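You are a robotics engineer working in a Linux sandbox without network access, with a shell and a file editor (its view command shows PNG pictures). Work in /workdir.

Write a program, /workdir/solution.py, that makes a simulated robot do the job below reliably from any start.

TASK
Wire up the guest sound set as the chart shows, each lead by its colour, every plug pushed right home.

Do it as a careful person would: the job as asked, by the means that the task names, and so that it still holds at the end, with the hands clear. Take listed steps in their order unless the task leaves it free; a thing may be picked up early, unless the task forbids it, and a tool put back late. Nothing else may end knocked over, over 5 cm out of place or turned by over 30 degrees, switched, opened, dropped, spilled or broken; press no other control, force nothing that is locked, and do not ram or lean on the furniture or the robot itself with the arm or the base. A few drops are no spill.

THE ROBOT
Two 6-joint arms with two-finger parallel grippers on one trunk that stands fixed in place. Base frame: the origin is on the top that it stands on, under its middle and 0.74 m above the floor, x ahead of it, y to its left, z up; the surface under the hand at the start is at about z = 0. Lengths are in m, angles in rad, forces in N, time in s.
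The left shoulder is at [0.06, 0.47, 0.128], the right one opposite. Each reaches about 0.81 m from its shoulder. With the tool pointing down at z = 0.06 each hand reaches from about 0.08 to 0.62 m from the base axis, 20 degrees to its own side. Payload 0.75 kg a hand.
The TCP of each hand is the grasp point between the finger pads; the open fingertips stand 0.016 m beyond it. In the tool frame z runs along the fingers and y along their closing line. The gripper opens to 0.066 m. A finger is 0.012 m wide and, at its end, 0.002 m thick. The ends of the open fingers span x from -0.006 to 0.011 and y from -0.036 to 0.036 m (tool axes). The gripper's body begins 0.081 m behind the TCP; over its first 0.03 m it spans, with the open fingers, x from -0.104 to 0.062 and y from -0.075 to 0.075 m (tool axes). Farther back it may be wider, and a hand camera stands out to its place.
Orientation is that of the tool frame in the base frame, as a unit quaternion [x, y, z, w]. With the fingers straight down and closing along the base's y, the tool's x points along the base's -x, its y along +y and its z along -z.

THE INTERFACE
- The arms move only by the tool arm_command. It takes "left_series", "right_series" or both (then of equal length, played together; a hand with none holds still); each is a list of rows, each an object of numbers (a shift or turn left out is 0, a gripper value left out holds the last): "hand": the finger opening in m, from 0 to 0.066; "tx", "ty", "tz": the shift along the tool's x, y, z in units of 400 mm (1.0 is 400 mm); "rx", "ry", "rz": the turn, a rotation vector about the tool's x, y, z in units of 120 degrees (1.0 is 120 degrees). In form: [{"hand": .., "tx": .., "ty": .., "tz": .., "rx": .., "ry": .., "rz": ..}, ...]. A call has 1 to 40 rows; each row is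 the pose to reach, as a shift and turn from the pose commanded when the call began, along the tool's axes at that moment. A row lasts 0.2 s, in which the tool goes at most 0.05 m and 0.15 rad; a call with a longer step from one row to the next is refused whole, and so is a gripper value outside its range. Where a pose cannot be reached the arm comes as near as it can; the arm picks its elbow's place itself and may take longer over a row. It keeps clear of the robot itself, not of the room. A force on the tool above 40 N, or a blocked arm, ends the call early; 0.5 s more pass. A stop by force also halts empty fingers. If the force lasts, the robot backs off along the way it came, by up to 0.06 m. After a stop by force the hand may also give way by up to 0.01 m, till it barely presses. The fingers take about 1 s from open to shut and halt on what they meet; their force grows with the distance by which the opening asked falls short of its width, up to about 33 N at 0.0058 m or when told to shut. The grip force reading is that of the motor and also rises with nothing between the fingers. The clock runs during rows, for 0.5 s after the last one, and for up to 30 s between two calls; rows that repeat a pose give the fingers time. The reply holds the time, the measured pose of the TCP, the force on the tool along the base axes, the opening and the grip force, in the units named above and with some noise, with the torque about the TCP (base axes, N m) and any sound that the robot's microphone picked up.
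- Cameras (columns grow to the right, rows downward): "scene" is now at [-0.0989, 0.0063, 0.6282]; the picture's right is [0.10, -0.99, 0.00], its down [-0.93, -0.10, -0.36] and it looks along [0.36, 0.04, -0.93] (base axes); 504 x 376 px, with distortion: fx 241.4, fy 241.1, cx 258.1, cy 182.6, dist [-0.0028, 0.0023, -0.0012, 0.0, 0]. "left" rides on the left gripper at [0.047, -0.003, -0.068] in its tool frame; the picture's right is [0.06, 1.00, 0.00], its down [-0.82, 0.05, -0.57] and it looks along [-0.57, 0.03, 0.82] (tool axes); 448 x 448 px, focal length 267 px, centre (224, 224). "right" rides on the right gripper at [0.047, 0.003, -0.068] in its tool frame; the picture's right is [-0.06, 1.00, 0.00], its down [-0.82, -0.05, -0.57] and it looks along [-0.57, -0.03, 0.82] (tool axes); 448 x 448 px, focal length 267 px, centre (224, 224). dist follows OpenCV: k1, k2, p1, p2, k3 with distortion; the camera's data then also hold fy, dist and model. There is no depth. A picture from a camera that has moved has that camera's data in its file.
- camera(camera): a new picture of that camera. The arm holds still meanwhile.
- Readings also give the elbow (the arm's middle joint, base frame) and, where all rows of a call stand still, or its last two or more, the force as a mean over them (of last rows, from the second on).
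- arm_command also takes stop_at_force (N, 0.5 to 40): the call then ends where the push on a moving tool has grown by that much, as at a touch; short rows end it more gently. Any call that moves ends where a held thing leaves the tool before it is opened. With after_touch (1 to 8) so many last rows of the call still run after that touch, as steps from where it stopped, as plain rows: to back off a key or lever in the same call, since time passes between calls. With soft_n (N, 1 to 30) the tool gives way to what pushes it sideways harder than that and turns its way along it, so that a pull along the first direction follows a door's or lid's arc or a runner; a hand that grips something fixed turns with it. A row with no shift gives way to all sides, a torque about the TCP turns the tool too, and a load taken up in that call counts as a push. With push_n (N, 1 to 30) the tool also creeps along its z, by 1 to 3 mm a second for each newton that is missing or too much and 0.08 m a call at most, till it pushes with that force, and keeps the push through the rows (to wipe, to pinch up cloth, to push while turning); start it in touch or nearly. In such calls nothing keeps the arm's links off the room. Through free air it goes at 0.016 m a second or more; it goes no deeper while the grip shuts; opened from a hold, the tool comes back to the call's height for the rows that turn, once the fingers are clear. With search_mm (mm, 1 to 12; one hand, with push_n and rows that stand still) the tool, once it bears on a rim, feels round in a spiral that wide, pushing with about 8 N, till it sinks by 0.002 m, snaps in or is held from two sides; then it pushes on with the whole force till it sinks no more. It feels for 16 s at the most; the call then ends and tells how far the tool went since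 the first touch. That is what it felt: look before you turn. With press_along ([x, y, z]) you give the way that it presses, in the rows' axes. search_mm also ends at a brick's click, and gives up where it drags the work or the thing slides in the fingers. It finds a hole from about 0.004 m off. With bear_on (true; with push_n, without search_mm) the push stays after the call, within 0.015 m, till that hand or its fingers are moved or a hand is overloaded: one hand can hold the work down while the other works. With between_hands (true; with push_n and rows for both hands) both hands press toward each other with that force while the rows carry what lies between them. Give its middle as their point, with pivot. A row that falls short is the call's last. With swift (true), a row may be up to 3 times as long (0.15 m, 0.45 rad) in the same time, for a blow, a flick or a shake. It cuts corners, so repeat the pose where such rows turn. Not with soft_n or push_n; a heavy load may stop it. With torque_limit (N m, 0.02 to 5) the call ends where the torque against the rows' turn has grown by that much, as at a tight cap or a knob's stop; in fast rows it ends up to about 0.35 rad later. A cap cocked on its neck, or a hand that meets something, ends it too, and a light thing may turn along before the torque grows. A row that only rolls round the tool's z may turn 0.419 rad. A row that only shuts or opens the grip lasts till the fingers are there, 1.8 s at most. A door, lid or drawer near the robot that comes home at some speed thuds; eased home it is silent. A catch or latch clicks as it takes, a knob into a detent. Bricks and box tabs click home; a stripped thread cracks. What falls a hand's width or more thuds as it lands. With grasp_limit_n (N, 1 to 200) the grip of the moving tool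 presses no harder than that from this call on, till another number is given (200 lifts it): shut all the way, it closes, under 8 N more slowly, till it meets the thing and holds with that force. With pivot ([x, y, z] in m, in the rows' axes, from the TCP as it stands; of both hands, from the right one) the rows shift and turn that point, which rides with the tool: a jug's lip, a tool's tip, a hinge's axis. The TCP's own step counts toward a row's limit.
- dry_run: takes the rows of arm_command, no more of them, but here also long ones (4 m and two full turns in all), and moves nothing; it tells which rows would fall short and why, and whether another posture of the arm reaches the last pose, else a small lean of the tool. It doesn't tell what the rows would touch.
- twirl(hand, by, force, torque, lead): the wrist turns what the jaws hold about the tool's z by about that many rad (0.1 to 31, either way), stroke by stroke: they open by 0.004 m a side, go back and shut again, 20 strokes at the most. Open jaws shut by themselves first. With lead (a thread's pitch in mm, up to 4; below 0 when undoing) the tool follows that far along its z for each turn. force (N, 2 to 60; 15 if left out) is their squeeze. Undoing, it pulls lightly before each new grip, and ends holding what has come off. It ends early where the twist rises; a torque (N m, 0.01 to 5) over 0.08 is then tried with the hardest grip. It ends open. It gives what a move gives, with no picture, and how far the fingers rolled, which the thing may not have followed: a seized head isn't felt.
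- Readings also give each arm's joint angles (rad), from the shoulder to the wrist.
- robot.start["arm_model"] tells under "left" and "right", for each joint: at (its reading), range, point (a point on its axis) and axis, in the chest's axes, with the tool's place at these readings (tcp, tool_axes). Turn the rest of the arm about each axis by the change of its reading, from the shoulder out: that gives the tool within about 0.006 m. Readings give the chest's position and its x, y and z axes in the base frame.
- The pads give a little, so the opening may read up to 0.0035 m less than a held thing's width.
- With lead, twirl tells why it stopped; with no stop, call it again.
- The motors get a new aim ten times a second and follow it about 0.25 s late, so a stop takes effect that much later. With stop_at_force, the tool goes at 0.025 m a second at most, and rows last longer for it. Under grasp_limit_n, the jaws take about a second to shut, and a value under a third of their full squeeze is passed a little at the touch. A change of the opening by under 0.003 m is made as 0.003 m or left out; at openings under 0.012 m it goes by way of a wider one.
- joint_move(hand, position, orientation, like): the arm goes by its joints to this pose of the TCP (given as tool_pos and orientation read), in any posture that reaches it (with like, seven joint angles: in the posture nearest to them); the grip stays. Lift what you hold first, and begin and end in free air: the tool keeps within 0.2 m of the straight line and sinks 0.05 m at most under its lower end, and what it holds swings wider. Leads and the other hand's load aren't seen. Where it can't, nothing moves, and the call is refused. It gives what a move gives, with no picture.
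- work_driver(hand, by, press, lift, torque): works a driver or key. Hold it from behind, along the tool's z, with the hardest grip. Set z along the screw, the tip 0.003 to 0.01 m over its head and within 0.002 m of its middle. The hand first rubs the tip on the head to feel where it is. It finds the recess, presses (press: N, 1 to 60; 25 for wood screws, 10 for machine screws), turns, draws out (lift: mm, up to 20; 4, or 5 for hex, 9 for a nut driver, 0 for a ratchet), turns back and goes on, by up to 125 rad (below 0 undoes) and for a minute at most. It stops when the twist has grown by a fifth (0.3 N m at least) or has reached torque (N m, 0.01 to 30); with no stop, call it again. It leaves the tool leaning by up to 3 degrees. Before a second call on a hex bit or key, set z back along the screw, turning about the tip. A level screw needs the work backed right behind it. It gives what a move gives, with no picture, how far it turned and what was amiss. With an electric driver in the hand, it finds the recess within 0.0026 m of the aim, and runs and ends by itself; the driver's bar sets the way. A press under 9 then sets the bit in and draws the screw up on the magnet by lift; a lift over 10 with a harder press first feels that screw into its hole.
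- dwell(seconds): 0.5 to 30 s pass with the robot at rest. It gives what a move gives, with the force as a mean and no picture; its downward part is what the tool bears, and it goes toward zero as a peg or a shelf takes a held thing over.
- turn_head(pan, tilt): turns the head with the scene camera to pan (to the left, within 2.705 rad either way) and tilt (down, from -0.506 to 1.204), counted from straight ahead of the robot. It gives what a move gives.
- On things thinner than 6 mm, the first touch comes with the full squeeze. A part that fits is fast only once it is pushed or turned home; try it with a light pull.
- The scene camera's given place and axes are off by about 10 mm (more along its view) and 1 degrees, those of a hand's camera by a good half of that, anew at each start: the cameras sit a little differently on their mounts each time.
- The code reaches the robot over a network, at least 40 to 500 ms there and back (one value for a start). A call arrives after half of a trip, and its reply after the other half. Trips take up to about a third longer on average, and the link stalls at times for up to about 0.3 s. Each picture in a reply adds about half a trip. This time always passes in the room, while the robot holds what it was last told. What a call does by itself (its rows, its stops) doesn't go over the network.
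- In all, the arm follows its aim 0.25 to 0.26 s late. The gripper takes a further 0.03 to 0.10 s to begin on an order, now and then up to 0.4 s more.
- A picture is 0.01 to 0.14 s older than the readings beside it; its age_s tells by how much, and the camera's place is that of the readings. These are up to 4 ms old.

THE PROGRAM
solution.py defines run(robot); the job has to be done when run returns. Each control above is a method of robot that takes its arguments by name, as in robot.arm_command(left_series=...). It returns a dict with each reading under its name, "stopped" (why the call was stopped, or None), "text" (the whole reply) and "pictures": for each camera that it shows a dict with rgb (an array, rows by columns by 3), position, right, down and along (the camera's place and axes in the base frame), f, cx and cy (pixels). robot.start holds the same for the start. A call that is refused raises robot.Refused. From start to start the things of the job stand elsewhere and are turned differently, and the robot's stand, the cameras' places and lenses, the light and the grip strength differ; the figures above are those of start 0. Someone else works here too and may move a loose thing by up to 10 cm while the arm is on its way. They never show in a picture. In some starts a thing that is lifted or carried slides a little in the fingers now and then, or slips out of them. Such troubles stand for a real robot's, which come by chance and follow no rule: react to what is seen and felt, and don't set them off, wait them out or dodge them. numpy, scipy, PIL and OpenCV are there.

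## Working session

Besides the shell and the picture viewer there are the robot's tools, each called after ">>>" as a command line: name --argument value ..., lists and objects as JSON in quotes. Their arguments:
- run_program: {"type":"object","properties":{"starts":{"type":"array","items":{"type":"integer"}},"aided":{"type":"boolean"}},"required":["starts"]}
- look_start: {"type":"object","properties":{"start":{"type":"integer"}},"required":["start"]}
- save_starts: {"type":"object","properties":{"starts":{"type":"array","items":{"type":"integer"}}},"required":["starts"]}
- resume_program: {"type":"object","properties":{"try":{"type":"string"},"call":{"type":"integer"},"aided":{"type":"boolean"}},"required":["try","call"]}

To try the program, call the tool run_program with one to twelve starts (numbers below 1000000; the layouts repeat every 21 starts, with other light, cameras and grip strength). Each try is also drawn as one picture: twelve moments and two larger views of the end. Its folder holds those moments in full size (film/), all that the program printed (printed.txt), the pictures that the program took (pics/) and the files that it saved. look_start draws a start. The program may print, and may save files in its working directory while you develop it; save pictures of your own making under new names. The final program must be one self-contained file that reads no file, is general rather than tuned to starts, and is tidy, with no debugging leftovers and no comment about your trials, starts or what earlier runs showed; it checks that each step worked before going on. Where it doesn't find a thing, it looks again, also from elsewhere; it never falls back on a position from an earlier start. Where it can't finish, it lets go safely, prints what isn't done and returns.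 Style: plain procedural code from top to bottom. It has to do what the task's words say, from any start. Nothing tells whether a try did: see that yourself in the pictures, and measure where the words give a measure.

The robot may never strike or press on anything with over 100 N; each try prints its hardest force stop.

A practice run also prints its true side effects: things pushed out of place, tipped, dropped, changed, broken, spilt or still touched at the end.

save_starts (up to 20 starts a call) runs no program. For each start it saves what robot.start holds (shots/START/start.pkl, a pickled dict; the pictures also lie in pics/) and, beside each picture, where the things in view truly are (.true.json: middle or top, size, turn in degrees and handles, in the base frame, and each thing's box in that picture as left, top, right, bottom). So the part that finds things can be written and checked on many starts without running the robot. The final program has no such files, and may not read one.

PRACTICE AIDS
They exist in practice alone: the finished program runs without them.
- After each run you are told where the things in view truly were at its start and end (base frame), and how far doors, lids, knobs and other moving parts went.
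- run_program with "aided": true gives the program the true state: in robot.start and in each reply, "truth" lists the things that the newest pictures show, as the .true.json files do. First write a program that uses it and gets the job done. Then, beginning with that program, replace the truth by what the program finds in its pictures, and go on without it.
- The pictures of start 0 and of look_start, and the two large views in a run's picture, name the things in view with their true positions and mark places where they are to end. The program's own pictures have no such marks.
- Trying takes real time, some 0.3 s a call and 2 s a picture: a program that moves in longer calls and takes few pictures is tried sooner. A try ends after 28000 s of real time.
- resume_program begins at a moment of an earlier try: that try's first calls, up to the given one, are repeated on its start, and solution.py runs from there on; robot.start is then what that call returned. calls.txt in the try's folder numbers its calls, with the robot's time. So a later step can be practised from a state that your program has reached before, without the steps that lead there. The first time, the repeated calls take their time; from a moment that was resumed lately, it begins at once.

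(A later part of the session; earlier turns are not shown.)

>>> run_program --starts '[8017,9025,10033,11041,8120,9128,10136,8216,9224,8322,9330,8422]'

```text
start 8017: the program ran to its end; ended at 605 s after 472 calls; force stops 0; side effects: none; picture: runs/041_start8017/film.png
truly, at the start (base frame, m): yellow lead middle [0.124, 0.243, 0.003]; yellow plug middle [0.127, 0.099, 0.006], turned -170.0 degrees; yellow plug middle [0.168, 0.106, 0.006], turned -170.0 degrees; red lead middle [0.228, 0.233, 0.003]; red plug middle [0.214, 0.082, 0.007], turned -177.0 degrees; red plug middle [0.256, 0.084, 0.007], turned -177.0 degrees; blue lead middle [0.2, -0.196, 0.004]; blue plug middle [0.167, -0.042, 0.007], turned 7.0 degrees; blue plug middle [0.21, -0.051, 0.007], turned 5.0 degrees; purple lead middle [0.253, -0.315, 0.003]; purple plug middle [0.237, -0.177, 0.006], turned -8.0 degrees; purple plug middle [0.278, -0.175, 0.006], turned 0.0 degrees; headphone amp middle [0.37, -0.18, 0.037], turned -86.0 degrees; mic preamp middle [0.38, 0.205, 0.037], turned -90.0 degrees; audio interface middle [0.343, 0.01, 0.039], turned -86.0 degrees; jingle player middle [0.359, 0.339, 0.032], turned -83.0 degrees
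truly, at the end (base frame, m): yellow lead middle [0.191, 0.218, 0.012]; yellow plug middle [0.318, 0.094, 0.03], turned -90.0 degrees; yellow plug middle [0.317, 0.34, 0.03], turned -90.0 degrees; red lead middle [0.182, 0.122, 0.013]; red plug middle [0.326, 0.039, 0.03], turned -90.0 degrees; red plug middle [0.326, 0.205, 0.03], turned -90.0 degrees; blue lead middle [0.181, -0.101, 0.013]; blue plug middle [0.326, -0.021, 0.03], turned -90.0 degrees; blue plug middle [0.326, -0.18, 0.03], turned -90.0 degrees; purple lead middle [0.192, -0.204, 0.013]; purple plug middle [0.315, -0.077, 0.03], turned -90.0 degrees; purple plug middle [0.316, -0.329, 0.03], turned -90.0 degrees; field recorder middle [0.381, -0.329, 0.031], turned -90.0 degrees; jingle player middle [0.381, 0.34, 0.032], turned -90.0 degrees; mic preamp middle [0.381, 0.205, 0.037], turned -90.0 degrees; headphone amp middle [0.381, -0.18, 0.037], turned -90.0 degrees

start 9025: the program ran to its end; ended at 660 s after 471 calls; force stops 0; side effects: none; picture: runs/041_start9025/film.png
truly, at the start (base frame, m): yellow lead middle [0.124, 0.243, 0.003]; yellow plug middle [0.127, 0.099, 0.006], turned -170.0 degrees; yellow plug middle [0.168, 0.106, 0.006], turned -170.0 degrees; red lead middle [0.228, 0.233, 0.003]; red plug middle [0.214, 0.082, 0.007], turned -177.0 degrees; red plug middle [0.256, 0.084, 0.007], turned -177.0 degrees; blue lead middle [0.2, -0.196, 0.004]; blue plug middle [0.167, -0.042, 0.007], turned 7.0 degrees; blue plug middle [0.21, -0.051, 0.007], turned 5.0 degrees; purple lead middle [0.253, -0.315, 0.003]; purple plug middle [0.237, -0.177, 0.006], turned -8.0 degrees; purple plug middle [0.278, -0.175, 0.006], turned 0.0 degrees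; headphone amp middle [0.37, -0.18, 0.037], turned -86.0 degrees; mic preamp middle [0.38, 0.205, 0.037], turned -90.0 degrees; audio interface middle [0.343, 0.01, 0.039], turned -86.0 degrees; jingle player middle [0.359, 0.339, 0.032], turned -83.0 degrees
truly, at the end (base frame, m): yellow lead middle [0.19, 0.22, 0.013]; yellow plug middle [0.318, 0.095, 0.03], turned -90.0 degrees; yellow plug middle [0.317, 0.342, 0.03], turned -90.0 degrees; red lead middle [0.181, 0.122, 0.013]; red plug middle [0.326, 0.039, 0.03], turned -90.0 degrees; red plug middle [0.326, 0.205, 0.03], turned -90.0 degrees; blue lead middle [0.181, -0.099, 0.013]; blue plug middle [0.326, -0.021, 0.03], turned -90.0 degrees; blue plug middle [0.326, -0.18, 0.03], turned -90.0 degrees; purple lead middle [0.192, -0.203, 0.012]; purple plug middle [0.315, -0.076, 0.03], turned -90.0 degrees; purple plug middle [0.316, -0.328, 0.03], turned -90.0 degrees; jingle player middle [0.38, 0.342, 0.032], turned -90.0 degrees; field recorder middle [0.381, -0.328, 0.031], turned -90.0 degrees; mic preamp middle [0.381, 0.205, 0.037], turned -90.0 degrees; headphone amp middle [0.381, -0.18, 0.037], turned -90.0 degrees

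start 10033: the program ran to its end; ended at 733 s after 520 calls; force stops 0; side effects: none; picture: runs/041_start10033/film.png
truly, at the start (base frame, m): yellow lead middle [0.124, 0.243, 0.003]; yellow plug middle [0.127, 0.099, 0.006], turned -170.0 degrees; yellow plug middle [0.168, 0.106, 0.006], turned -170.0 degrees; red lead middle [0.228, 0.233, 0.003]; red plug middle [0.214, 0.082, 0.007], turned -177.0 degrees; red plug middle [0.256, 0.084, 0.007], turned -177.0 degrees; blue lead middle [0.2, -0.196, 0.004]; blue plug middle [0.167, -0.042, 0.007], turned 7.0 degrees; blue plug middle [0.21, -0.051, 0.007], turned 5.0 degrees; purple lead middle [0.253, -0.315, 0.003]; purple plug middle [0.237, -0.177, 0.006], turned -8.0 degrees; purple plug middle [0.278, -0.175, 0.006], turned 0.0 degrees; headphone amp middle [0.37, -0.18, 0.037], turned -86.0 degrees; mic preamp middle [0.38, 0.205, 0.037], turned -90.0 degrees; audio interface middle [0.343, 0.01, 0.039], turned -86.0 degrees; jingle player middle [0.359, 0.339, 0.032], turned -83.0 degrees
truly, at the end (base frame, m): yellow lead middle [0.191, 0.218, 0.012]; yellow plug middle [0.318, 0.094, 0.03], turned -90.0 degrees; yellow plug middle [0.317, 0.341, 0.03], turned -90.0 degrees; red lead middle [0.182, 0.122, 0.013]; red plug middle [0.326, 0.039, 0.03], turned -90.0 degrees; red plug middle [0.326, 0.205, 0.03], turned -90.0 degrees; blue lead middle [0.181, -0.101, 0.013]; blue plug middle [0.326, -0.021, 0.03], turned -90.0 degrees; blue plug middle [0.326, -0.18, 0.03], turned -90.0 degrees; purple lead middle [0.192, -0.204, 0.013]; purple plug middle [0.315, -0.076, 0.03], turned -90.0 degrees; purple plug middle [0.315, -0.329, 0.03], turned -90.0 degrees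; jingle player middle [0.381, 0.34, 0.032], turned -90.0 degrees; field recorder middle [0.381, -0.329, 0.031], turned -90.0 degrees; mic preamp middle [0.381, 0.205, 0.037], turned -90.0 degrees; headphone amp middle [0.381, -0.18, 0.037], turned -90.0 degrees

start 11041: the program ran to its end; ended at 622 s after 474 calls; force stops 0; side effects: none; picture: runs/041_start11041/film.png
truly, at the start (base frame, m): yellow lead middle [0.124, 0.243, 0.003]; yellow plug middle [0.127, 0.099, 0.006], turned -170.0 degrees; yellow plug middle [0.168, 0.106, 0.006], turned -170.0 degrees; red lead middle [0.228, 0.233, 0.003]; red plug middle [0.214, 0.082, 0.007], turned -177.0 degrees; red plug middle [0.256, 0.084, 0.007], turned -177.0 degrees; blue lead middle [0.2, -0.196, 0.004]; blue plug middle [0.167, -0.042, 0.007], turned 7.0 degrees; blue plug middle [0.21, -0.051, 0.007], turned 5.0 degrees; purple lead middle [0.253, -0.315, 0.003]; purple plug middle [0.237, -0.177, 0.006], turned -8.0 degrees; purple plug middle [0.278, -0.175, 0.006], turned 0.0 degrees; headphone amp middle [0.37, -0.18, 0.037], turned -86.0 degrees; mic preamp middle [0.38, 0.205, 0.037], turned -90.0 degrees; audio interface middle [0.343, 0.01, 0.039], turned -86.0 degrees; jingle player middle [0.359, 0.339, 0.032], turned -83.0 degrees
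truly, at the end (base frame, m): yellow lead middle [0.191, 0.218, 0.012]; yellow plug middle [0.318, 0.094, 0.03], turned -90.0 degrees; yellow plug middle [0.318, 0.341, 0.03], turned -90.0 degrees; red lead middle [0.181, 0.121, 0.013]; red plug middle [0.326, 0.039, 0.03], turned -90.0 degrees; red plug middle [0.326, 0.205, 0.03], turned -90.0 degrees; blue lead middle [0.181, -0.1, 0.013]; blue plug middle [0.326, -0.021, 0.03], turned -90.0 degrees; blue plug middle [0.326, -0.18, 0.03], turned -90.0 degrees; purple lead middle [0.192, -0.204, 0.013]; purple plug middle [0.316, -0.076, 0.03], turned -90.0 degrees; purple plug middle [0.315, -0.329, 0.03], turned -90.0 degrees; jingle player middle [0.381, 0.341, 0.032], turned -90.0 degrees; field recorder middle [0.381, -0.33, 0.031], turned -90.0 degrees; mic preamp middle [0.381, 0.205, 0.037], turned -90.0 degrees; headphone amp middle [0.381, -0.18, 0.037], turned -90.0 degrees

start 8120: the program ran to its end; ended at 792 s after 555 calls; force stops 0; side effects: none; picture: runs/041_start8120/film.png
truly, at the start (base frame, m): yellow lead middle [0.159, 0.226, 0.003]; yellow plug middle [0.14, 0.083, 0.006], turned -179.0 degrees; yellow plug middle [0.182, 0.084, 0.006], turned -179.0 degrees; red lead middle [0.253, 0.255, 0.003]; red plug middle [0.22, 0.107, 0.007], turned 175.0 degrees; red plug middle [0.261, 0.103, 0.007], turned 175.0 degrees; blue lead middle [0.181, -0.188, 0.004]; blue plug middle [0.214, -0.041, 0.007], turned -15.0 degrees; blue plug middle [0.253, -0.054, 0.007], turned -21.0 degrees; purple lead middle [0.124, -0.131, 0.004]; purple plug middle [0.078, 0.002, 0.006], turned 11.0 degrees; purple plug middle [0.12, 0.01, 0.006], turned 7.0 degrees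; headphone amp middle [0.344, -0.188, 0.037], turned -83.0 degrees; mic preamp middle [0.333, 0.211, 0.037], turned -79.0 degrees; audio interface middle [0.354, 0.014, 0.039], turned -85.0 degrees; field recorder middle [0.376, -0.321, 0.031], turned -94.0 degrees
truly, at the end (base frame, m): yellow lead middle [0.19, 0.223, 0.012]; yellow plug middle [0.318, 0.1, 0.03], turned -91.0 degrees; yellow plug middle [0.318, 0.342, 0.03], turned -90.0 degrees; red lead middle [0.182, 0.128, 0.013]; red plug middle [0.326, 0.045, 0.03], turned -90.0 degrees; red plug middle [0.326, 0.213, 0.03], turned -90.0 degrees; blue lead middle [0.232, -0.169, 0.014]; blue plug middle [0.326, -0.015, 0.03], turned -90.0 degrees; blue plug middle [0.326, -0.186, 0.03], turned -90.0 degrees; purple lead middle [0.214, -0.192, 0.021]; purple plug middle [0.315, -0.07, 0.03], turned -90.0 degrees; purple plug middle [0.315, -0.322, 0.03], turned -92.0 degrees; jingle player middle [0.381, 0.343, 0.032], turned -90.0 degrees; field recorder middle [0.381, -0.323, 0.031], turned -90.0 degrees; mic preamp middle [0.381, 0.213, 0.037], turned -90.0 degrees; headphone amp middle [0.381, -0.186, 0.037], turned -90.0 degrees

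start 9128: the program ran to its end; ended at 947 s after 531 calls; force stops 0; side effects: none; picture: runs/041_start9128/film.png
truly, at the start (base frame, m): yellow lead middle [0.159, 0.226, 0.003]; yellow plug middle [0.14, 0.083, 0.006], turned -179.0 degrees; yellow plug middle [0.182, 0.084, 0.006], turned -179.0 degrees; red lead middle [0.253, 0.255, 0.003]; red plug middle [0.22, 0.107, 0.007], turned 175.0 degrees; red plug middle [0.261, 0.103, 0.007], turned 175.0 degrees; blue lead middle [0.181, -0.188, 0.004]; blue plug middle [0.214, -0.041, 0.007], turned -15.0 degrees; blue plug middle [0.253, -0.054, 0.007], turned -21.0 degrees; purple lead middle [0.124, -0.131, 0.004]; purple plug middle [0.078, 0.002, 0.006], turned 11.0 degrees; purple plug middle [0.12, 0.01, 0.006], turned 7.0 degrees; headphone amp middle [0.344, -0.188, 0.037], turned -83.0 degrees; mic preamp middle [0.333, 0.211, 0.037], turned -79.0 degrees; audio interface middle [0.354, 0.014, 0.039], turned -85.0 degrees; wiring chart middle [0.542, 0.006, 0.139], turned -89.0 degrees
truly, at the end (base frame, m): yellow lead middle [0.19, 0.222, 0.012]; yellow plug middle [0.318, 0.101, 0.03], turned -90.0 degrees; yellow plug middle [0.318, 0.344, 0.03], turned -90.0 degrees; red lead middle [0.182, 0.13, 0.012]; red plug middle [0.326, 0.046, 0.03], turned -90.0 degrees; red plug middle [0.326, 0.215, 0.03], turned -90.0 degrees; blue lead middle [0.232, -0.169, 0.016]; blue plug middle [0.326, -0.015, 0.03], turned -90.0 degrees; blue plug middle [0.325, -0.185, 0.03], turned -90.0 degrees; purple lead middle [0.214, -0.192, 0.02]; purple plug middle [0.315, -0.07, 0.03], turned -90.0 degrees; purple plug middle [0.315, -0.32, 0.03], turned -91.0 degrees; jingle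 player middle [0.381, 0.344, 0.032], turned -90.0 degrees; field recorder middle [0.381, -0.321, 0.031], turned -90.0 degrees; mic preamp middle [0.381, 0.216, 0.037], turned -90.0 degrees; headphone amp middle [0.38, -0.185, 0.037], turned -90.0 degrees

start 10136: the program ran to its end; ended at 708 s after 504 calls; force stops 0; side effects: none; picture: runs/041_start10136/film.png
truly, at the start (base frame, m): yellow lead middle [0.159, 0.226, 0.003]; yellow plug middle [0.14, 0.083, 0.006], turned -179.0 degrees; yellow plug middle [0.182, 0.084, 0.006], turned -179.0 degrees; red lead middle [0.253, 0.255, 0.003]; red plug middle [0.22, 0.107, 0.007], turned 175.0 degrees; red plug middle [0.261, 0.103, 0.007], turned 175.0 degrees; blue lead middle [0.181, -0.188, 0.004]; blue plug middle [0.214, -0.041, 0.007], turned -15.0 degrees; blue plug middle [0.253, -0.054, 0.007], turned -21.0 degrees; purple lead middle [0.124, -0.131, 0.004]; purple plug middle [0.078, 0.003, 0.006], turned 11.0 degrees; purple plug middle [0.12, 0.01, 0.006], turned 7.0 degrees; mic preamp middle [0.333, 0.211, 0.037], turned -79.0 degrees; headphone amp middle [0.344, -0.188, 0.037], turned -83.0 degrees; audio interface middle [0.354, 0.015, 0.039], turned -85.0 degrees; wiring chart middle [0.542, 0.006, 0.139], turned -89.0 degrees
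truly, at the end (base frame, m): yellow lead middle [0.19, 0.223, 0.012]; yellow plug middle [0.318, 0.101, 0.03], turned -90.0 degrees; yellow plug middle [0.318, 0.343, 0.03], turned -90.0 degrees; red lead middle [0.182, 0.128, 0.013]; red plug middle [0.326, 0.046, 0.03], turned -90.0 degrees; red plug middle [0.326, 0.215, 0.03], turned -90.0 degrees; blue lead middle [0.229, -0.17, 0.015]; blue plug middle [0.326, -0.015, 0.03], turned -90.0 degrees; blue plug middle [0.326, -0.187, 0.03], turned -90.0 degrees; purple lead middle [0.214, -0.186, 0.018]; purple plug middle [0.315, -0.07, 0.03], turned -89.0 degrees; purple plug middle [0.316, -0.322, 0.03], turned -90.0 degrees; jingle player middle [0.381, 0.343, 0.032], turned -90.0 degrees; field recorder middle [0.381, -0.323, 0.031], turned -90.0 degrees; mic preamp middle [0.381, 0.215, 0.037], turned -90.0 degrees; headphone amp middle [0.381, -0.187, 0.037], turned -90.0 degrees

start 8216: the program ran to its end; ended at 609 s after 459 calls; force stops 0; side effects: none; picture: runs/041_start8216/film.png
truly, at the start (base frame, m): yellow lead middle [0.256, 0.185, 0.003]; yellow plug middle [0.226, 0.042, 0.006], turned 177.0 degrees; yellow plug middle [0.268, 0.043, 0.006], turned 177.0 degrees; red lead middle [0.29, 0.29, 0.004]; red plug middle [0.265, 0.141, 0.007], turned 176.0 degrees; red plug middle [0.306, 0.139, 0.007], turned 177.0 degrees; blue lead middle [0.312, -0.188, 0.003]; blue plug middle [0.254, -0.049, 0.007], turned 16.0 degrees; blue plug middle [0.294, -0.036, 0.007], turned 17.0 degrees; purple lead middle [0.188, -0.185, 0.003]; purple plug middle [0.149, -0.049, 0.006], turned 8.0 degrees; purple plug middle [0.191, -0.044, 0.006], turned 8.0 degrees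; headphone amp middle [0.425, -0.184, 0.037], turned -93.0 degrees; mic preamp middle [0.43, 0.205, 0.037], turned -90.0 degrees; audio interface middle [0.401, 0.015, 0.039], turned -80.0 degrees; jingle player middle [0.404, 0.336, 0.032], turned -90.0 degrees
truly, at the end (base frame, m): yellow lead middle [0.241, 0.215, 0.014]; yellow plug middle [0.368, 0.105, 0.03], turned -90.0 degrees; yellow plug middle [0.368, 0.336, 0.03], turned -90.0 degrees; red lead middle [0.247, 0.175, 0.012]; red plug middle [0.376, 0.05, 0.03], turned -90.0 degrees; red plug middle [0.376, 0.205, 0.03], turned -90.0 degrees; blue lead middle [0.242, -0.117, 0.014]; blue plug middle [0.376, -0.01, 0.03], turned -90.0 degrees; blue plug middle [0.376, -0.185, 0.03], turned -90.0 degrees; purple lead middle [0.242, -0.185, 0.013]; purple plug middle [0.366, -0.065, 0.03], turned -90.0 degrees; purple plug middle [0.366, -0.318, 0.03], turned -90.0 degrees; jingle player middle [0.431, 0.336, 0.032], turned -90.0 degrees; field recorder middle [0.431, -0.318, 0.031], turned -90.0 degrees; mic preamp middle [0.431, 0.205, 0.037], turned -90.0 degrees; headphone amp middle [0.431, -0.185, 0.037], turned -90.0 degrees

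start 9224: the program ran to its end; ended at 795 s after 458 calls; force stops 0; side effects: none; picture: runs/041_start9224/film.png
truly, at the start (base frame, m): yellow lead middle [0.256, 0.185, 0.003]; yellow plug middle [0.226, 0.042, 0.006], turned 177.0 degrees; yellow plug middle [0.268, 0.042, 0.006], turned 177.0 degrees; red lead middle [0.29, 0.29, 0.004]; red plug middle [0.265, 0.141, 0.007], turned 176.0 degrees; red plug middle [0.307, 0.139, 0.007], turned 177.0 degrees; blue lead middle [0.312, -0.188, 0.003]; blue plug middle [0.254, -0.049, 0.007], turned 16.0 degrees; blue plug middle [0.294, -0.036, 0.007], turned 17.0 degrees; purple lead middle [0.188, -0.185, 0.003]; purple plug middle [0.149, -0.049, 0.006], turned 7.0 degrees; purple plug middle [0.191, -0.044, 0.006], turned 8.0 degrees; mic preamp middle [0.43, 0.205, 0.037], turned -90.0 degrees; headphone amp middle [0.425, -0.185, 0.037], turned -93.0 degrees; audio interface middle [0.401, 0.015, 0.039], turned -80.0 degrees; jingle player middle [0.404, 0.335, 0.032], turned -90.0 degrees
truly, at the end (base frame, m): yellow lead middle [0.24, 0.216, 0.015]; yellow plug middle [0.368, 0.105, 0.03], turned -90.0 degrees; yellow plug middle [0.368, 0.335, 0.03], turned -90.0 degrees; red lead middle [0.248, 0.175, 0.013]; red plug middle [0.376, 0.05, 0.03], turned -90.0 degrees; red plug middle [0.376, 0.205, 0.03], turned -90.0 degrees; blue lead middle [0.242, -0.118, 0.014]; blue plug middle [0.376, -0.01, 0.03], turned -90.0 degrees; blue plug middle [0.376, -0.186, 0.03], turned -90.0 degrees; purple lead middle [0.242, -0.186, 0.013]; purple plug middle [0.365, -0.065, 0.03], turned -90.0 degrees; purple plug middle [0.365, -0.319, 0.03], turned -90.0 degrees;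 jingle player middle [0.431, 0.335, 0.032], turned -90.0 degrees; field recorder middle [0.431, -0.319, 0.031], turned -90.0 degrees; mic preamp middle [0.431, 0.205, 0.037], turned -90.0 degrees; headphone amp middle [0.431, -0.186, 0.037], turned -90.0 degrees

start 8322: the program ran to its end; ended at 688 s after 500 calls; force stops 0; side effects: none; picture: runs/041_start8322/film.png
truly, at the start (base frame, m): yellow lead middle [0.228, 0.192, 0.003]; yellow plug middle [0.199, 0.064, 0.006], turned 154.0 degrees; yellow plug middle [0.236, 0.046, 0.006], turned 154.0 degrees; red lead middle [0.256, 0.329, 0.003]; red plug middle [0.253, 0.182, 0.007], turned 178.0 degrees; red plug middle [0.295, 0.181, 0.007], turned 178.0 degrees; blue lead middle [0.232, -0.186, 0.003]; blue plug middle [0.217, -0.035, 0.007], turned -2.0 degrees; blue plug middle [0.259, -0.037, 0.007], turned -2.0 degrees; purple lead middle [0.144, -0.119, 0.003]; purple plug middle [0.108, 0.018, 0.006], turned 6.0 degrees; purple plug middle [0.15, 0.022, 0.006], turned 6.0 degrees; mic preamp middle [0.355, 0.309, 0.037], turned -81.0 degrees; jingle player middle [0.38, 0.435, 0.032], turned -90.0 degrees; audio interface middle [0.38, 0.11, 0.039], turned -90.0 degrees; field recorder middle [0.361, -0.2, 0.031], turned -91.0 degrees
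truly, at the end (base frame, m): yellow lead middle [0.192, 0.302, 0.013]; yellow plug middle [0.318, 0.195, 0.03], turned -90.0 degrees; yellow plug middle [0.318, 0.435, 0.03], turned -90.0 degrees; red lead middle [0.183, 0.214, 0.014]; red plug middle [0.326, 0.14, 0.03], turned -90.0 degrees; red plug middle [0.326, 0.31, 0.03], turned -90.0 degrees; blue lead middle [0.18, 0.003, 0.013]; blue plug middle [0.326, 0.08, 0.03], turned -90.0 degrees; blue plug middle [0.325, -0.075, 0.03], turned -90.0 degrees; purple lead middle [0.188, -0.088, 0.012]; purple plug middle [0.315, 0.025, 0.03], turned -90.0 degrees; purple plug middle [0.315, -0.198, 0.03], turned -90.0 degrees; jingle player middle [0.381, 0.435, 0.032], turned -90.0 degrees; mic preamp middle [0.381, 0.31, 0.037], turned -90.0 degrees; field recorder middle [0.381, -0.198, 0.031], turned -90.0 degrees; audio interface middle [0.381, 0.11, 0.039], turned -90.0 degrees

start 9330: the program ran to its end; ended at 1370 s after 554 calls; force stops 0; side effects: none; picture: runs/041_start9330/film.png
truly, at the start (base frame, m): yellow lead middle [0.228, 0.192, 0.003]; yellow plug middle [0.199, 0.064, 0.006], turned 154.0 degrees; yellow plug middle [0.236, 0.046, 0.006], turned 154.0 degrees; red lead middle [0.256, 0.329, 0.003]; red plug middle [0.253, 0.182, 0.007], turned 178.0 degrees; red plug middle [0.295, 0.181, 0.007], turned 178.0 degrees; blue lead middle [0.232, -0.186, 0.003]; blue plug middle [0.217, -0.035, 0.007], turned -2.0 degrees; blue plug middle [0.259, -0.037, 0.007], turned -2.0 degrees; purple lead middle [0.144, -0.119, 0.003]; purple plug middle [0.108, 0.018, 0.006], turned 6.0 degrees; purple plug middle [0.15, 0.022, 0.006], turned 6.0 degrees; mic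 preamp middle [0.355, 0.309, 0.037], turned -81.0 degrees; jingle player middle [0.38, 0.435, 0.032], turned -90.0 degrees; field recorder middle [0.361, -0.2, 0.031], turned -91.0 degrees; audio interface middle [0.38, 0.11, 0.039], turned -90.0 degrees
truly, at the end (base frame, m): yellow lead middle [0.192, 0.302, 0.012]; yellow plug middle [0.318, 0.195, 0.03], turned -90.0 degrees; yellow plug middle [0.318, 0.435, 0.03], turned -90.0 degrees; red lead middle [0.183, 0.214, 0.014]; red plug middle [0.326, 0.14, 0.03], turned -90.0 degrees; red plug middle [0.326, 0.311, 0.03], turned -90.0 degrees; blue lead middle [0.18, -0.003, 0.017]; blue plug middle [0.326, 0.08, 0.03], turned -90.0 degrees; blue plug middle [0.326, -0.075, 0.03], turned -90.0 degrees; purple lead middle [0.132, -0.169, 0.008]; purple plug middle [0.108, 0.014, 0.006], turned -5.0 degrees; audio interface middle [0.381, 0.11, 0.039], turned -90.0 degrees; headphone amp middle [0.381, -0.075, 0.037], turned -90.0 degrees; wiring chart middle [0.544, 0.105, 0.139], turned -91.0 degrees; mic preamp middle [0.381, 0.311, 0.037], turned -90.0 degrees; jingle player middle [0.381, 0.435, 0.032], turned -90.0 degrees
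Not done: the blue plug is not home in the audio interface's PHONES socket.
Not done: the purple plug is not home in the audio interface's USB socket.

start 8422: the program ran to its end; ended at 721 s after 484 calls; force stops 0; side effects: none; picture: runs/041_start8422/film.png
truly, at the start (base frame, m): yellow lead middle [0.226, 0.295, 0.003]; yellow plug middle [0.145, 0.176, 0.006], turned 155.0 degrees; yellow plug middle [0.183, 0.158, 0.006], turned 155.0 degrees; red lead middle [0.288, 0.298, 0.035]; red plug middle [0.233, 0.164, 0.007], turned 171.0 degrees; red plug middle [0.275, 0.158, 0.007], turned 171.0 degrees; blue lead middle [0.17, -0.26, 0.003]; blue plug middle [0.238, -0.124, 0.007], turned -35.0 degrees; blue plug middle [0.273, -0.148, 0.007], turned -35.0 degrees; purple lead middle [0.084, -0.223, 0.003]; purple plug middle [0.103, -0.083, 0.006], turned -16.0 degrees; purple plug middle [0.143, -0.094, 0.006], turned -16.0 degrees; headphone amp middle [0.368, -0.179, 0.037], turned -91.0 degrees; mic preamp middle [0.368, 0.203, 0.037], turned -95.0 degrees; audio interface middle [0.38, 0.01, 0.039], turned -90.0 degrees; jingle player middle [0.343, 0.333, 0.032], turned -84.0 degrees
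truly, at the end (base frame, m): yellow lead middle [0.189, 0.213, 0.015]; yellow plug middle [0.318, 0.095, 0.03], turned -90.0 degrees; yellow plug middle [0.318, 0.334, 0.03], turned -89.0 degrees; red lead middle [0.214, 0.185, 0.022]; red plug middle [0.326, 0.04, 0.03], turned -90.0 degrees; red plug middle [0.326, 0.202, 0.03], turned -90.0 degrees; blue lead middle [0.181, -0.101, 0.014]; blue plug middle [0.326, -0.02, 0.03], turned -90.0 degrees; blue plug middle [0.326, -0.179, 0.03], turned -90.0 degrees; purple lead middle [0.19, -0.197, 0.013]; purple plug middle [0.315, -0.075, 0.03], turned -90.0 degrees; purple plug middle [0.315, -0.315, 0.03], turned -90.0 degrees; field recorder middle [0.381, -0.315, 0.031], turned -90.0 degrees; jingle player middle [0.381, 0.334, 0.032], turned -90.0 degrees; mic preamp middle [0.381, 0.202, 0.037], turned -90.0 degrees; headphone amp middle [0.381, -0.18, 0.037], turned -90.0 degrees
```

```bash
cd /workdir && for d in runs/041_*; do echo $d puts $(grep -c PUT $d/dbg.txt) pinch $(grep -c PINCH $d/dbg.txt) cleared $(grep -c CLEARED $d/dbg.txt) trouble $(grep -c TROUBLE $d/dbg.txt); done; awk '/CONNECT purple field/{f=1} f' runs/041_start9330/dbg.txt | grep -v -E "watch|push |back |lying|find|relaxed" | cut -c1-150 | head -90
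```

```text
runs/041_start10033 puts 3 pinch 0 cleared 1 trouble 1
runs/041_start10136 puts 2 pinch 0 cleared 0 trouble 1
runs/041_start11041 puts 1 pinch 0 cleared 1 trouble 0
runs/041_start8017 puts 1 pinch 0 cleared 1 trouble 0
runs/041_start8120 puts 3 pinch 0 cleared 0 trouble 0
runs/041_start8216 puts 1 pinch 0 cleared 1 trouble 0
runs/041_start8322 puts 1 pinch 0 cleared 1 trouble 0
runs/041_start8422 puts 2 pinch 0 cleared 0 trouble 0
runs/041_start9025 puts 1 pinch 0 cleared 1 trouble 0
runs/041_start9128 puts 4 pinch 0 cleared 0 trouble 0
runs/041_start9224 puts 1 pinch 0 cleared 1 trouble 0
runs/041_start9330 puts 1 pinch 0 cleared 1 trouble 102
[282] CONNECT purple field recorder
[285] see_box field recorder True ((65, 68), (28, 28), (16, 16)) 4.4 [ 328.5 -198.2   -1.3]
[285] INSPECT purple field recorder False out 4.5 (0, 44) [] []
[287] SEEK purple field recorder [153.   43.2   1.4] h95 p0
[287]   grasp firm st -19 gap 32 tilt 15 lean 0 floor 0.3 turn 0 cords 0
[289]   grasp firm st -19 gap 32 tilt 15 lean 0 floor 0.3 turn 0 cords 0
[293]   settled [ 0.4 -0.7 -0.4] [ -0.2 -10.8   7.3]
[294]   closed st -18.6 dep 4.4 tilt 15.7 yaw -0.0 roll 0.0 gap 16.9
[296]   HELD st -16.6 dep 4.4 tilt 15.7 yaw -0.0 roll 0.3 gap 16.9 True
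[316] HEARD snap
[317]   THRUST True
[321] see_box field recorder True ((64, 64), (3, 3), (0, 0)) 1.8 [ 329.9 -196.     1.3]
[321] INSPECT purple field recorder True out 0.3 (48, 48) [] []
[321] CONNECT blue headphone amp
[323] see_box headphone amp True ((64, 71), (28, 28), (12, 12)) 0.6 [327.6 -74.7   2.4]
[323] INSPECT blue headphone amp False out 15.0 (0, 65) [] []
[325] SEEK blue headphone amp [259.9 -28.5   3.2] h88 p-1
[325]   grasp firm st -19 gap 28 tilt 15 lean 0 floor 0.3 turn 0 cords 0
[327]   grasp firm st -19 gap 28 tilt 15 lean 0 floor 0.3 turn 0 cords 0
[331]   settled [-0.6  0.9 -0. ] [-1.9 -4.7  1. ]
[332]   closed st -16.8 dep 5.4 tilt 12.9 yaw -0.0 roll 0.0 gap 12.4
[334]   HELD st -15.0 dep 5.8 tilt 14.6 yaw 0.2 roll -0.0 gap 12.4 True
[358] HEARD snap
[360]   THRUST True
[364] see_box headphone amp True ((53, 63), (14, 14), (0, 0)) 3.3 [327.2 -74.9   1.7]
[364] INSPECT blue headphone amp True out -0.8 (64, 64) [] []
[364] CONNECT blue audio interface
[366] see_box audio interface True ((49, 61), (53, 53), (26, 26)) 2.7 [331.3 111.4   0.2]
[366] INSPECT blue audio interface False out 15.0 (0, 66) [] []
[368] see_box headphone amp True ((65, 70), (14, 14), (0, 0)) 2.1 [329.8 -76.    0.7]
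[370] SEEK blue audio interface [224.7 -20.4   2.7] h61 p-1
[370]   grasp firm st -19 gap 28 tilt 15 lean 0 floor 0.3 turn 0 cords 0
[372]   grasp firm st -19 gap 28 tilt 15 lean 0 floor 0.3 turn 0 cords 0
[376]   settled [ 0.2 -0.1  0.8] [-1.5 -5.3  4.7]
[377]   closed st -17.7 dep 4.5 tilt 13.8 yaw 0.0 roll 0.0 gap 12.6
[379]   HELD st -19.8 dep 5.1 tilt 13.2 yaw 0.3 roll 0.0 gap 12.6 True
[408] STOP stopped in row 2 (right hand): the arm was blocked; the commanded pose is now the measured one
[409]   THRUST False
[410] see_box audio interface False ((17, 23), (5, 5), (0, 0)) 0.9 [331.6 111.7   0.3]
[418] HEARD snap
[420]   THRUST True
[421] TROUBLE in connect a pose is out of the right arm's reach
[421] RECOVER a pose is out of the right arm's reach
[423] CONNECT blue audio interface
[423] NO ROUTE
[423] NO ROUTE
[423] NO ROUTE
[423] TROUBLE in survey the right hand has no free way
[423] RECOVER the right hand has no free way
[424] CONNECT blue audio interface
[424] NO ROUTE
[424] NO ROUTE
[424] NO ROUTE
[424] TROUBLE in survey the right hand has no free way
[424] RECOVER the right hand has no free way
[425] CONNECT purple audio interface
[425] NO ROUTE
[425] NO ROUTE
[425] NO ROUTE
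[425] TROUBLE in survey the right hand has no free way
[425] RECOVER the right hand has no free way
[426] CONNECT purple audio interface
[426] NO ROUTE
[426] NO ROUTE
[426] NO ROUTE
[426] TROUBLE in survey the right hand has no free way
[426] RECOVER the right hand has no free way
[427] CONNECT purple audio interface
[427] NO ROUTE
[427] NO ROUTE
[427] NO ROUTE
[427] TROUBLE in survey the right hand has no free way
[427] RECOVER the right hand has no free way
[428] CONNECT yellow jingle player
[428] NO ROUTE
[428] TROUBLE in connect the right hand has no free way
[428] RECOVER the right hand has no free way
[430] CONNECT yellow jingle player
[430] NO ROUTE
[430] TROUBLE in connect the right hand has no free way
[430] RECOVER the right hand has no free way
[432] CONNECT yellow jingle player
[432] NO ROUTE
[432] TROUBLE in connect the right hand has no free way
[432] RECOVER the right hand has no free way
[434] CONNECT red mic preamp
[434] NO ROUTE
[434] TROUBLE in connect the right hand has no free way
[434] RECOVER the right hand has no free way
[436] CONNECT red mic preamp
```

```bash
cd /workdir && cat src/10_motion.py; awk -F'[][]' '$2>=379 && $2<=423' runs/041_start9330/dbg.txt | cut -c1-150 | grep -v "back \[" | head -50
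```

```text
# ---------------------------------------------------------------- arms

def turn(vector):
    return cv2.Rodrigues(np.asarray(vector, float))[0]


def turn_of(matrix):
    return Rotation.from_matrix(matrix).as_rotvec()


def unit(vector):
    return vector / np.linalg.norm(vector, axis=-1, keepdims=True)


def level(heading):
    return np.array([np.cos(heading), np.sin(heading), 0.0])


def heading_of(vector):
    return np.arctan2(vector[1], vector[0])


def wrap(angle):
    return (angle + np.pi) % (2 * np.pi) - np.pi


def tool_axes(heading, tilt, lean=0.0):
    """Fingers down, tipped forward by tilt; lean moves the wrist to the right of the heading."""
    ahead, side = level(heading), level(heading + np.pi / 2)
    z = np.sin(tilt) * ahead - np.cos(tilt) * UP
    return turn(ahead * lean) @ np.column_stack([np.cross(side, z), side, z])


def new_arm(bot, name):
    model, chest = bot.robot.start["arm_model"][name], np.array(bot.robot.start["chest position"])
    return SimpleNamespace(
        name=name, side=1 if name == "left" else -1, band=DEAD_BAND, held=None, job=None, mount=None, wood=None, seen_at=None,
        slots=np.arange(6) + (0 if name == "left" else 6),
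        at=np.array(model["at"])[JOINTS], range=np.array(model["range"])[JOINTS],
        point=np.array(model["point"])[JOINTS] + chest, axis=unit(np.array(model["axis"])[JOINTS]),
        tcp=np.array(model["tcp"]) + chest,
        axes=Rotation.from_matrix(np.array(model["tool_axes"]).T).as_matrix())


def note(bot, reply):
    """Keeps the readings of a reply."""
    for arm in bot.arms.values():
        if arm.name + "_tool_pos" in reply:
            arm.q = np.array(reply[arm.name + "_joint angles"])[JOINTS]
            arm.p = np.array(reply[arm.name + "_tool_pos"])
            arm.R = Rotation.from_quat(reply[arm.name + "_orientation"]).as_matrix()
            arm.gap = reply[arm.name + "_finger_gap"]
            arm.force = np.array(reply[arm.name + "_contact_force"])
    bot.heard = str(reply.get("heard"))
    return reply


def forward(arm, q):
    """Tool place, tool axes, Jacobian and the joints' places at these joint angles."""
    R, t = np.eye(3), np.zeros(3)
    axes, points = np.empty((6, 3)), np.empty((6, 3))
    for i in range(6):
        axes[i], points[i] = R @ arm.axis[i], R @ arm.point[i] + t
        step = turn(axes[i] * (q[i] - arm.at[i]))
        R, t = step @ R, step @ (t - points[i]) + points[i]
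    p = R @ arm.tcp + t
    return p, R @ arm.axes, np.vstack([np.cross(axes, p - points).T, axes.T]), points


def true_joints(bot, arm):
    return arm.q + bot.state[arm.slots]


def tool_pose(bot, arm):
    return forward(arm, true_joints(bot, arm))[:2]


def inverse(arm, p, R, q):
    """Joint angles near q for a pose, or None."""
    q = q.copy()
    for _ in range(30):
        here, axes, jacobian, _ = forward(arm, q)
        miss = np.r_[p - here, turn_of(R @ axes.T)]
        if np.abs(miss).max() < 2e-5:
            return q if np.all((q > arm.range[:, 0] + 0.02) & (q < arm.range[:, 1] - 0.02)) else None
        step = np.linalg.solve(jacobian.T @ jacobian + 1e-6 * np.eye(6), jacobian.T @ miss)
        q += step / max(1.0, np.abs(step).max() / 0.4)
    return None


def sag(arm, q):
    """How far the motors' aims must lie off the joint angles to bear the arm's weight."""
    _, _, jacobian, points = forward(arm, q)
    axes = jacobian[3:].T
    lever = lambda joint, place: np.cross(axes[joint], place - points[joint])[2]
    hand = points[5]
    return np.array([0.0, 0.045 * lever(1, (points[2] + 2 * hand) / 3), 0.028 * lever(2, hand), 0.0, 0.0, 0.0])


def joint_path(arm, q, poses, step=0.035, wait=0):
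    """Joint angles, one set a row, along straight lines through the poses; None if out of reach."""
    p0, R0 = forward(arm, q)[:2]
    path = []
    for p, R in poses:
        swing = turn_of(R @ R0.T)
        count = int(max(1, np.ceil(np.linalg.norm(p - p0) / step), np.ceil(np.linalg.norm(swing) / 0.11)))
        for k in range(1, count + 1):
            last, q = q, inverse(arm, p0 + (p - p0) * k / count, turn(swing * k / count) @ R0, q)
            if q is None or np.abs(q - last).max() > 0.7:
                return None
            path.append(q)
        path += [q] * wait * (count > 1 and p is not poses[-1][0])
        p0, R0 = p, R
    return path


def row_to(origin, pose, grip):
    offset = origin[1].T @ (pose[0] - origin[0]) / 0.4
    swing = turn_of(origin[1].T @ pose[1]) / np.radians(120)
    row = dict(zip(("tx", "ty", "tz", "rx", "ry", "rz"), map(float, np.r_[offset, swing])))
    return row if grip is None else {**row, "hand": float(grip)}


def command(bot, arm, rows, **options):
    return note(bot, bot.robot.arm_command(**{arm.name + "_series": rows}, **options))


def drive(bot, arm, aims, grip=None, **options):
    """Takes the motors' aims through these joint angles; tells whether nothing stopped the arm."""
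    pose_of = lambda q: forward(arm, q + sag(arm, q))[:2]
    last, origin, rows = arm.aim, pose_of(arm.aim), []
    for aim in aims:
        before, after = pose_of(last), pose_of(aim)
        if np.linalg.norm(after[0] - before[0]) > 0.048 or np.linalg.norm(turn_of(after[1] @ before[1].T)) > 0.145:
            rows.append(row_to(origin, pose_of((last + aim) / 2), grip))
        rows.append(row_to(origin, after, grip))
        last = aim
    stopped = command(bot, arm, rows + rows[-1:], **options)["stopped"]
    arm.aim = arm.q if stopped else last
    return not stopped


def follow(bot, arm, path, grip, **options):
    """Plays a joint path. Each joint's aim leads it by the dead band of its friction, which is learnt on the way."""
    for first in range(0, len(path), 18):
        before = q = arm.q
        old = np.clip(arm.aim - q, -arm.band, arm.band)
        lead, aims = old, []
        for goal in np.array(path[first:first + 18]) - bot.state[arm.slots]:
            lead = np.where(np.abs(goal - q) > 0.0006, arm.band * np.sign(goal - q), lead)
            aims.append(goal + lead)
            q = goal
        if not drive(bot, arm, aims, grip, **options):
            return False
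        if np.abs(q - before).max() < 0.08 and np.linalg.norm(arm.force) < 8:
            learnt = arm.band + 0.35 * (q - arm.q) * np.sign(lead) * (lead * old < 0)
            arm.band = np.clip(learnt, 0.7 * DEAD_BAND, 1.7 * DEAD_BAND)
        stuck = np.abs(arm.q - before) < 0.0008
        arm.aim = arm.q + np.clip(lead + np.where(stuck, q - arm.q, 0.0), -arm.band, arm.band)
    return True


def move(bot, arm, poses, grip=None, step=0.035, wait=0, **options):
    """Goes along straight lines through the poses; tells whether nothing stopped it."""
    path = joint_path(arm, true_joints(bot, arm), poses, step, wait)
    if path is None:
        raise Trouble("a pose is out of the %s arm's reach" % arm.name)
    return follow(bot, arm, path, grip, **options)


def shift(bot, arm, by, **options):
    p, R = tool_pose(bot, arm)
    return move(bot, arm, [(p + by, R)], **options)


def set_grip(bot, arm, opening, force=200):
    command(bot, arm, [{"hand": float(opening)}], grasp_limit_n=force)


def spiral(arm, jacobian, way):
    """Changes of the motors' aims that take the tool round the line of its way, a little outward and back in."""
    angle = np.linspace(0, 6 * np.pi, 36)[:, None]
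    shifts = 0.0018 * np.sin(angle / 6) * (np.cos(angle) * np.cross(way, UP) + np.sin(angle) * UP)
    turns = np.linalg.solve(jacobian, np.c_[shifts, 0 * shifts].T).T
    return turns + arm.band * np.clip(np.gradient(turns, axis=0) / 0.0004, -1, 1)


def relax(bot, arm, way):
    """Takes the strain of a push off the joints; tells whether something snapped meanwhile.

    Near its limit the robot may drop its aim by itself, so a short step back first shows whether it still pushes.
    """
    strain, heard = arm.aim - arm.q, ""
    if np.abs(strain).max() > 0.11:
        drive(bot, arm, [arm.aim - 0.15 * strain])
        heard = bot.heard
        if arm.force @ way > -7 and np.abs(arm.aim - arm.q).max() > 0.05:
            arm.aim = arm.aim - strain
    drive(bot, arm, np.linspace(arm.aim, arm.q, 4)[1:])
    return "snap" in heard + bot.heard


def thrust(bot, arm, start, point, way, stride, far, most, mouth=-np.inf):
    """Pushes a point of the tool (tool frame) along a way that begins at a pose; tells whether something snapped.

    It ends with one firm stride after a snap, after going so far, or where the most force gets no farther. If it is
    held up before the mouth of a hole, it pushes lightly and feels round for it. The soft joints are aimed at the
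    straight line, each strained by just its share of the force, so that the hand does not push sideways.
    """
    def come():
        p, R = tool_pose(bot, arm)
        return (p + R @ point - start[0] - start[1] @ point) @ way

    done, force, snapped, bot.pushed = come(), 0.0, False, True
    for _ in range(40):
        q = inverse(arm, start[0] + (done + stride) * way, start[1], true_joints(bot, arm))
        if q is None:
            break
        jacobian = forward(arm, q)[2]
        strain = jacobian.T @ np.r_[way, np.cross(start[1] @ point, way)] * force / STIFFNESS
        leads = [arm.band * np.clip(2 * np.linalg.solve(jacobian, np.r_[way, 0.0, 0.0, 0.0]), -1, 1)]
        if done < mouth and force > 2.5:
            leads = spiral(arm, jacobian, way)
        free = drive(bot, arm, q - bot.state[arm.slots] + strain + leads)
        last, done, finished, snapped = done, come(), snapped, snapped or "snap" in bot.heard
        force = max(0.0, force + 3 * (last + stride - done) / stride)
        limit = FOLLOW_THROUGH if snapped else 8 if done < mouth else most
        if finished or not free or done > far or force > limit or np.linalg.norm(arm.force) > HARDEST:
            break
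        if snapped:
            force = FOLLOW_THROUGH
    return relax(bot, arm, way) or snapped


[379]   HELD st -19.8 dep 5.1 tilt 13.2 yaw 0.3 roll 0.0 gap 12.6 True
[381]   watch tip [-24.8   0.6  -0.5] [ 0.5 -0.7 -0. ] st -20.4 dep 4.6 tilt 12.0 yaw 0.4 roll 0.0 gap 12.6 (36, 36) ((12, 17), (28, 28), (12, 12)) F 
[383]   watch tip [-11.9  -2.1  -1. ] [-0.4 -0.2 -0.3] st -20.4 dep 4.6 tilt 11.8 yaw 0.4 roll 0.0 gap 12.6 (36, 36) ((8, 15), (15, 15), (12, 12)) F [
[385]   watch tip [-7.9  1.   0.3] [-0.4 -1.  -0.1] st -20.6 dep 4.3 tilt 11.0 yaw 0.4 roll 0.0 gap 12.6 (36, 36) ((7, 15), (20, 20), (7, 7)) F [ -4.3
[387]   watch tip [-4.1  2.4  1.1] [ 0.8 -0.2 -0.2] st -20.6 dep 4.3 tilt 10.9 yaw 0.4 roll 0.0 gap 12.6 (36, 36) ((8, 17), (23, 24), (6, 6)) F [ 4.3 
[389]   watch tip [-4.8 -1.3 -0.4] [-0.2  0.3 -0.1] st -20.6 dep 4.3 tilt 10.9 yaw 0.4 roll 0.0 gap 12.6 (36, 36) ((7, 16), (16, 16), (7, 7)) F [0.3 2
[391]   watch tip [-3.9 -2.3 -1.2] [-0.5  0.4 -0.2] st -20.6 dep 4.4 tilt 10.9 yaw 0.4 roll 0.0 gap 12.6 (36, 36) ((8, 17), (15, 15), (8, 8)) F [ -4.7
[393]   watch tip [-1.2  0.2 -0.1] [-0.5  0.6 -0.3] st -20.5 dep 4.5 tilt 11.0 yaw 0.3 roll 0.1 gap 12.6 (35, 35) ((11, 16), (18, 18), (2, 2)) F [ -4.
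[394]     push 0 tip [ 1.2  1.  -4.7] pad [ 0.9 -4.5] rot [-0.4  0.2  0.2] F [2.3 8.2 0.7]
[395]     push 0 tip [ 1.4  0.4 -3.7] pad [ 0.1 -3.5] rot [-0.6  0.2  0.4] F [-5.  -8.8 -1.6]
[396]     push 3 tip [11.2  0.4  1.2] pad [0.4 0.8] rot [-0.3 -0.5 -0.1] F [-3.5 -2.9  1.9]
[397]     push 0 tip [11.1  1.1  0.7] pad [1.  0.6] rot [-0.5 -0.1  0.1] F [ -6.2 -10.6   2. ]
[398]     push 3 tip [11.8  2.4 -1.5] pad [ 2.1 -1.2] rot [-1.1  0.3  0.4] F [-11.2 -15.4   1.5]
[399]     push 5 tip [12.   2.2 -4.6] pad [ 1.6 -4.6] rot [-0.9  0.   0.7] F [-5.9  6.7  4.9]
[400]     push 8 tip [12.3  2.9 -3.3] pad [ 2.3 -3.3] rot [-0.6 -0.   0.7] F [-9.7  2.4  4.3]
[401]     push 11 tip [12.1  2.7 -4. ] pad [ 2. -4.] rot [-0.6 -0.1  0.8] F [-10.9   9.1   5.5]
[402]     push 14 tip [21.2  1.6 -0.2] pad [ 1.2 -1. ] rot [-0.8 -1.   0.4] F [-17.9 -11.4  -2. ]
[403]     push 6 tip [21.7  1.4 -1. ] pad [ 0.9 -1.3] rot [-1.1 -0.3  0.6] F [-11.  -10.3  -1.2]
[404]     push 8 tip [21.8  1.8 -2.2] pad [ 1.2 -2.5] rot [-1.  -0.4  0.7] F [-9.7  2.8  4.3]
[405]     push 11 tip [22.1  2.9 -0.3] pad [ 2.3 -0.6] rot [-1.1 -0.3  0.8] F [-18.8 -10.    1.5]
[406]     push 14 tip [22.3  2.1 -1.6] pad [ 1.6 -1.8] rot [-1.5 -0.3  0.7] F [-16.7  -0.3   6.5]
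[407]     push 17 tip [24.9  3.1 -1.3] pad [ 2.4 -2. ] rot [-1.1 -0.9  0.8] F [-17.4   3.5   5.6]
[408] STOP stopped in row 2 (right hand): the arm was blocked; the commanded pose is now the measured one
[408]     push 17 tip [25.2  1.7 -1.9] pad [ 1.1 -2.4] rot [-1.4 -0.7  0.7] F [-2.5 -7.4 -2.2]
[409]   relaxed [-0.2  2.7  4.2] [  0. -13.  24.   0. -14.   0.] [309.1  83.   39.7]
[409]   THRUST False
[410] see_box audio interface False ((17, 23), (5, 5), (0, 0)) 0.9 [331.6 111.7   0.3]
[411]     push 0 tip [19.9  0.1 -1.1] pad [ 0.2 -1.3] rot [-0.4 -0.3 -0.1] F [-0.1  4.6  9.6]
[412]     push 2 tip [19.9  0.9 -0.5] pad [ 0.9 -0.7] rot [-0.3 -0.3  0. ] F [ -7.4 -10.3   4.5]
[413]     push 5 tip [19.6  1.3 -0.9] pad [ 1.1 -1.1] rot [-0.2 -0.2  0.2] F [-6.7  4.3  9.1]
[414]     push 9 tip [19.5  1.  -1.2] pad [ 0.9 -1.4] rot [-0.3 -0.1  0.1] F [-12.9  -0.5   5.8]
[415]     push 12 tip [19.9  2.1 -1.1] pad [ 1.8 -1.3] rot [-0.2 -0.2  0.3] F [-19.1 -11.5   4.8]
[416]     push 14 tip [20.6  2.1  0.3] pad [ 1.9 -0. ] rot [-0.3 -0.3  0.2] F [-22.  -11.2   2.5]
[417]     push 17 tip [22.6  2.1 -0.1] pad [ 1.8 -0.9] rot [-0.1 -1.   0.4] F [-23.4 -12.2   0.7]
[418] HEARD snap
[418]     push 17 tip [32.7  1.5  0.9] pad [ 1.4 -0.6] rot [ 0.3 -1.9  0.2] F [-18.3  -0.8   2.4]
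[420]   relaxed [-0.3 -1.7  0.6] [ 0. -6.  9.  0. -7. -1.] [322.1  82.5  38.7]
[420]   THRUST True
[421] TROUBLE in connect a pose is out of the right arm's reach
[421] RECOVER a pose is out of the right arm's reach
[423] CONNECT blue audio interface
[423] NO ROUTE
[423] NO ROUTE
[423] NO ROUTE
[423] TROUBLE in survey the right hand has no free way
[423] RECOVER the right hand has no free way
```

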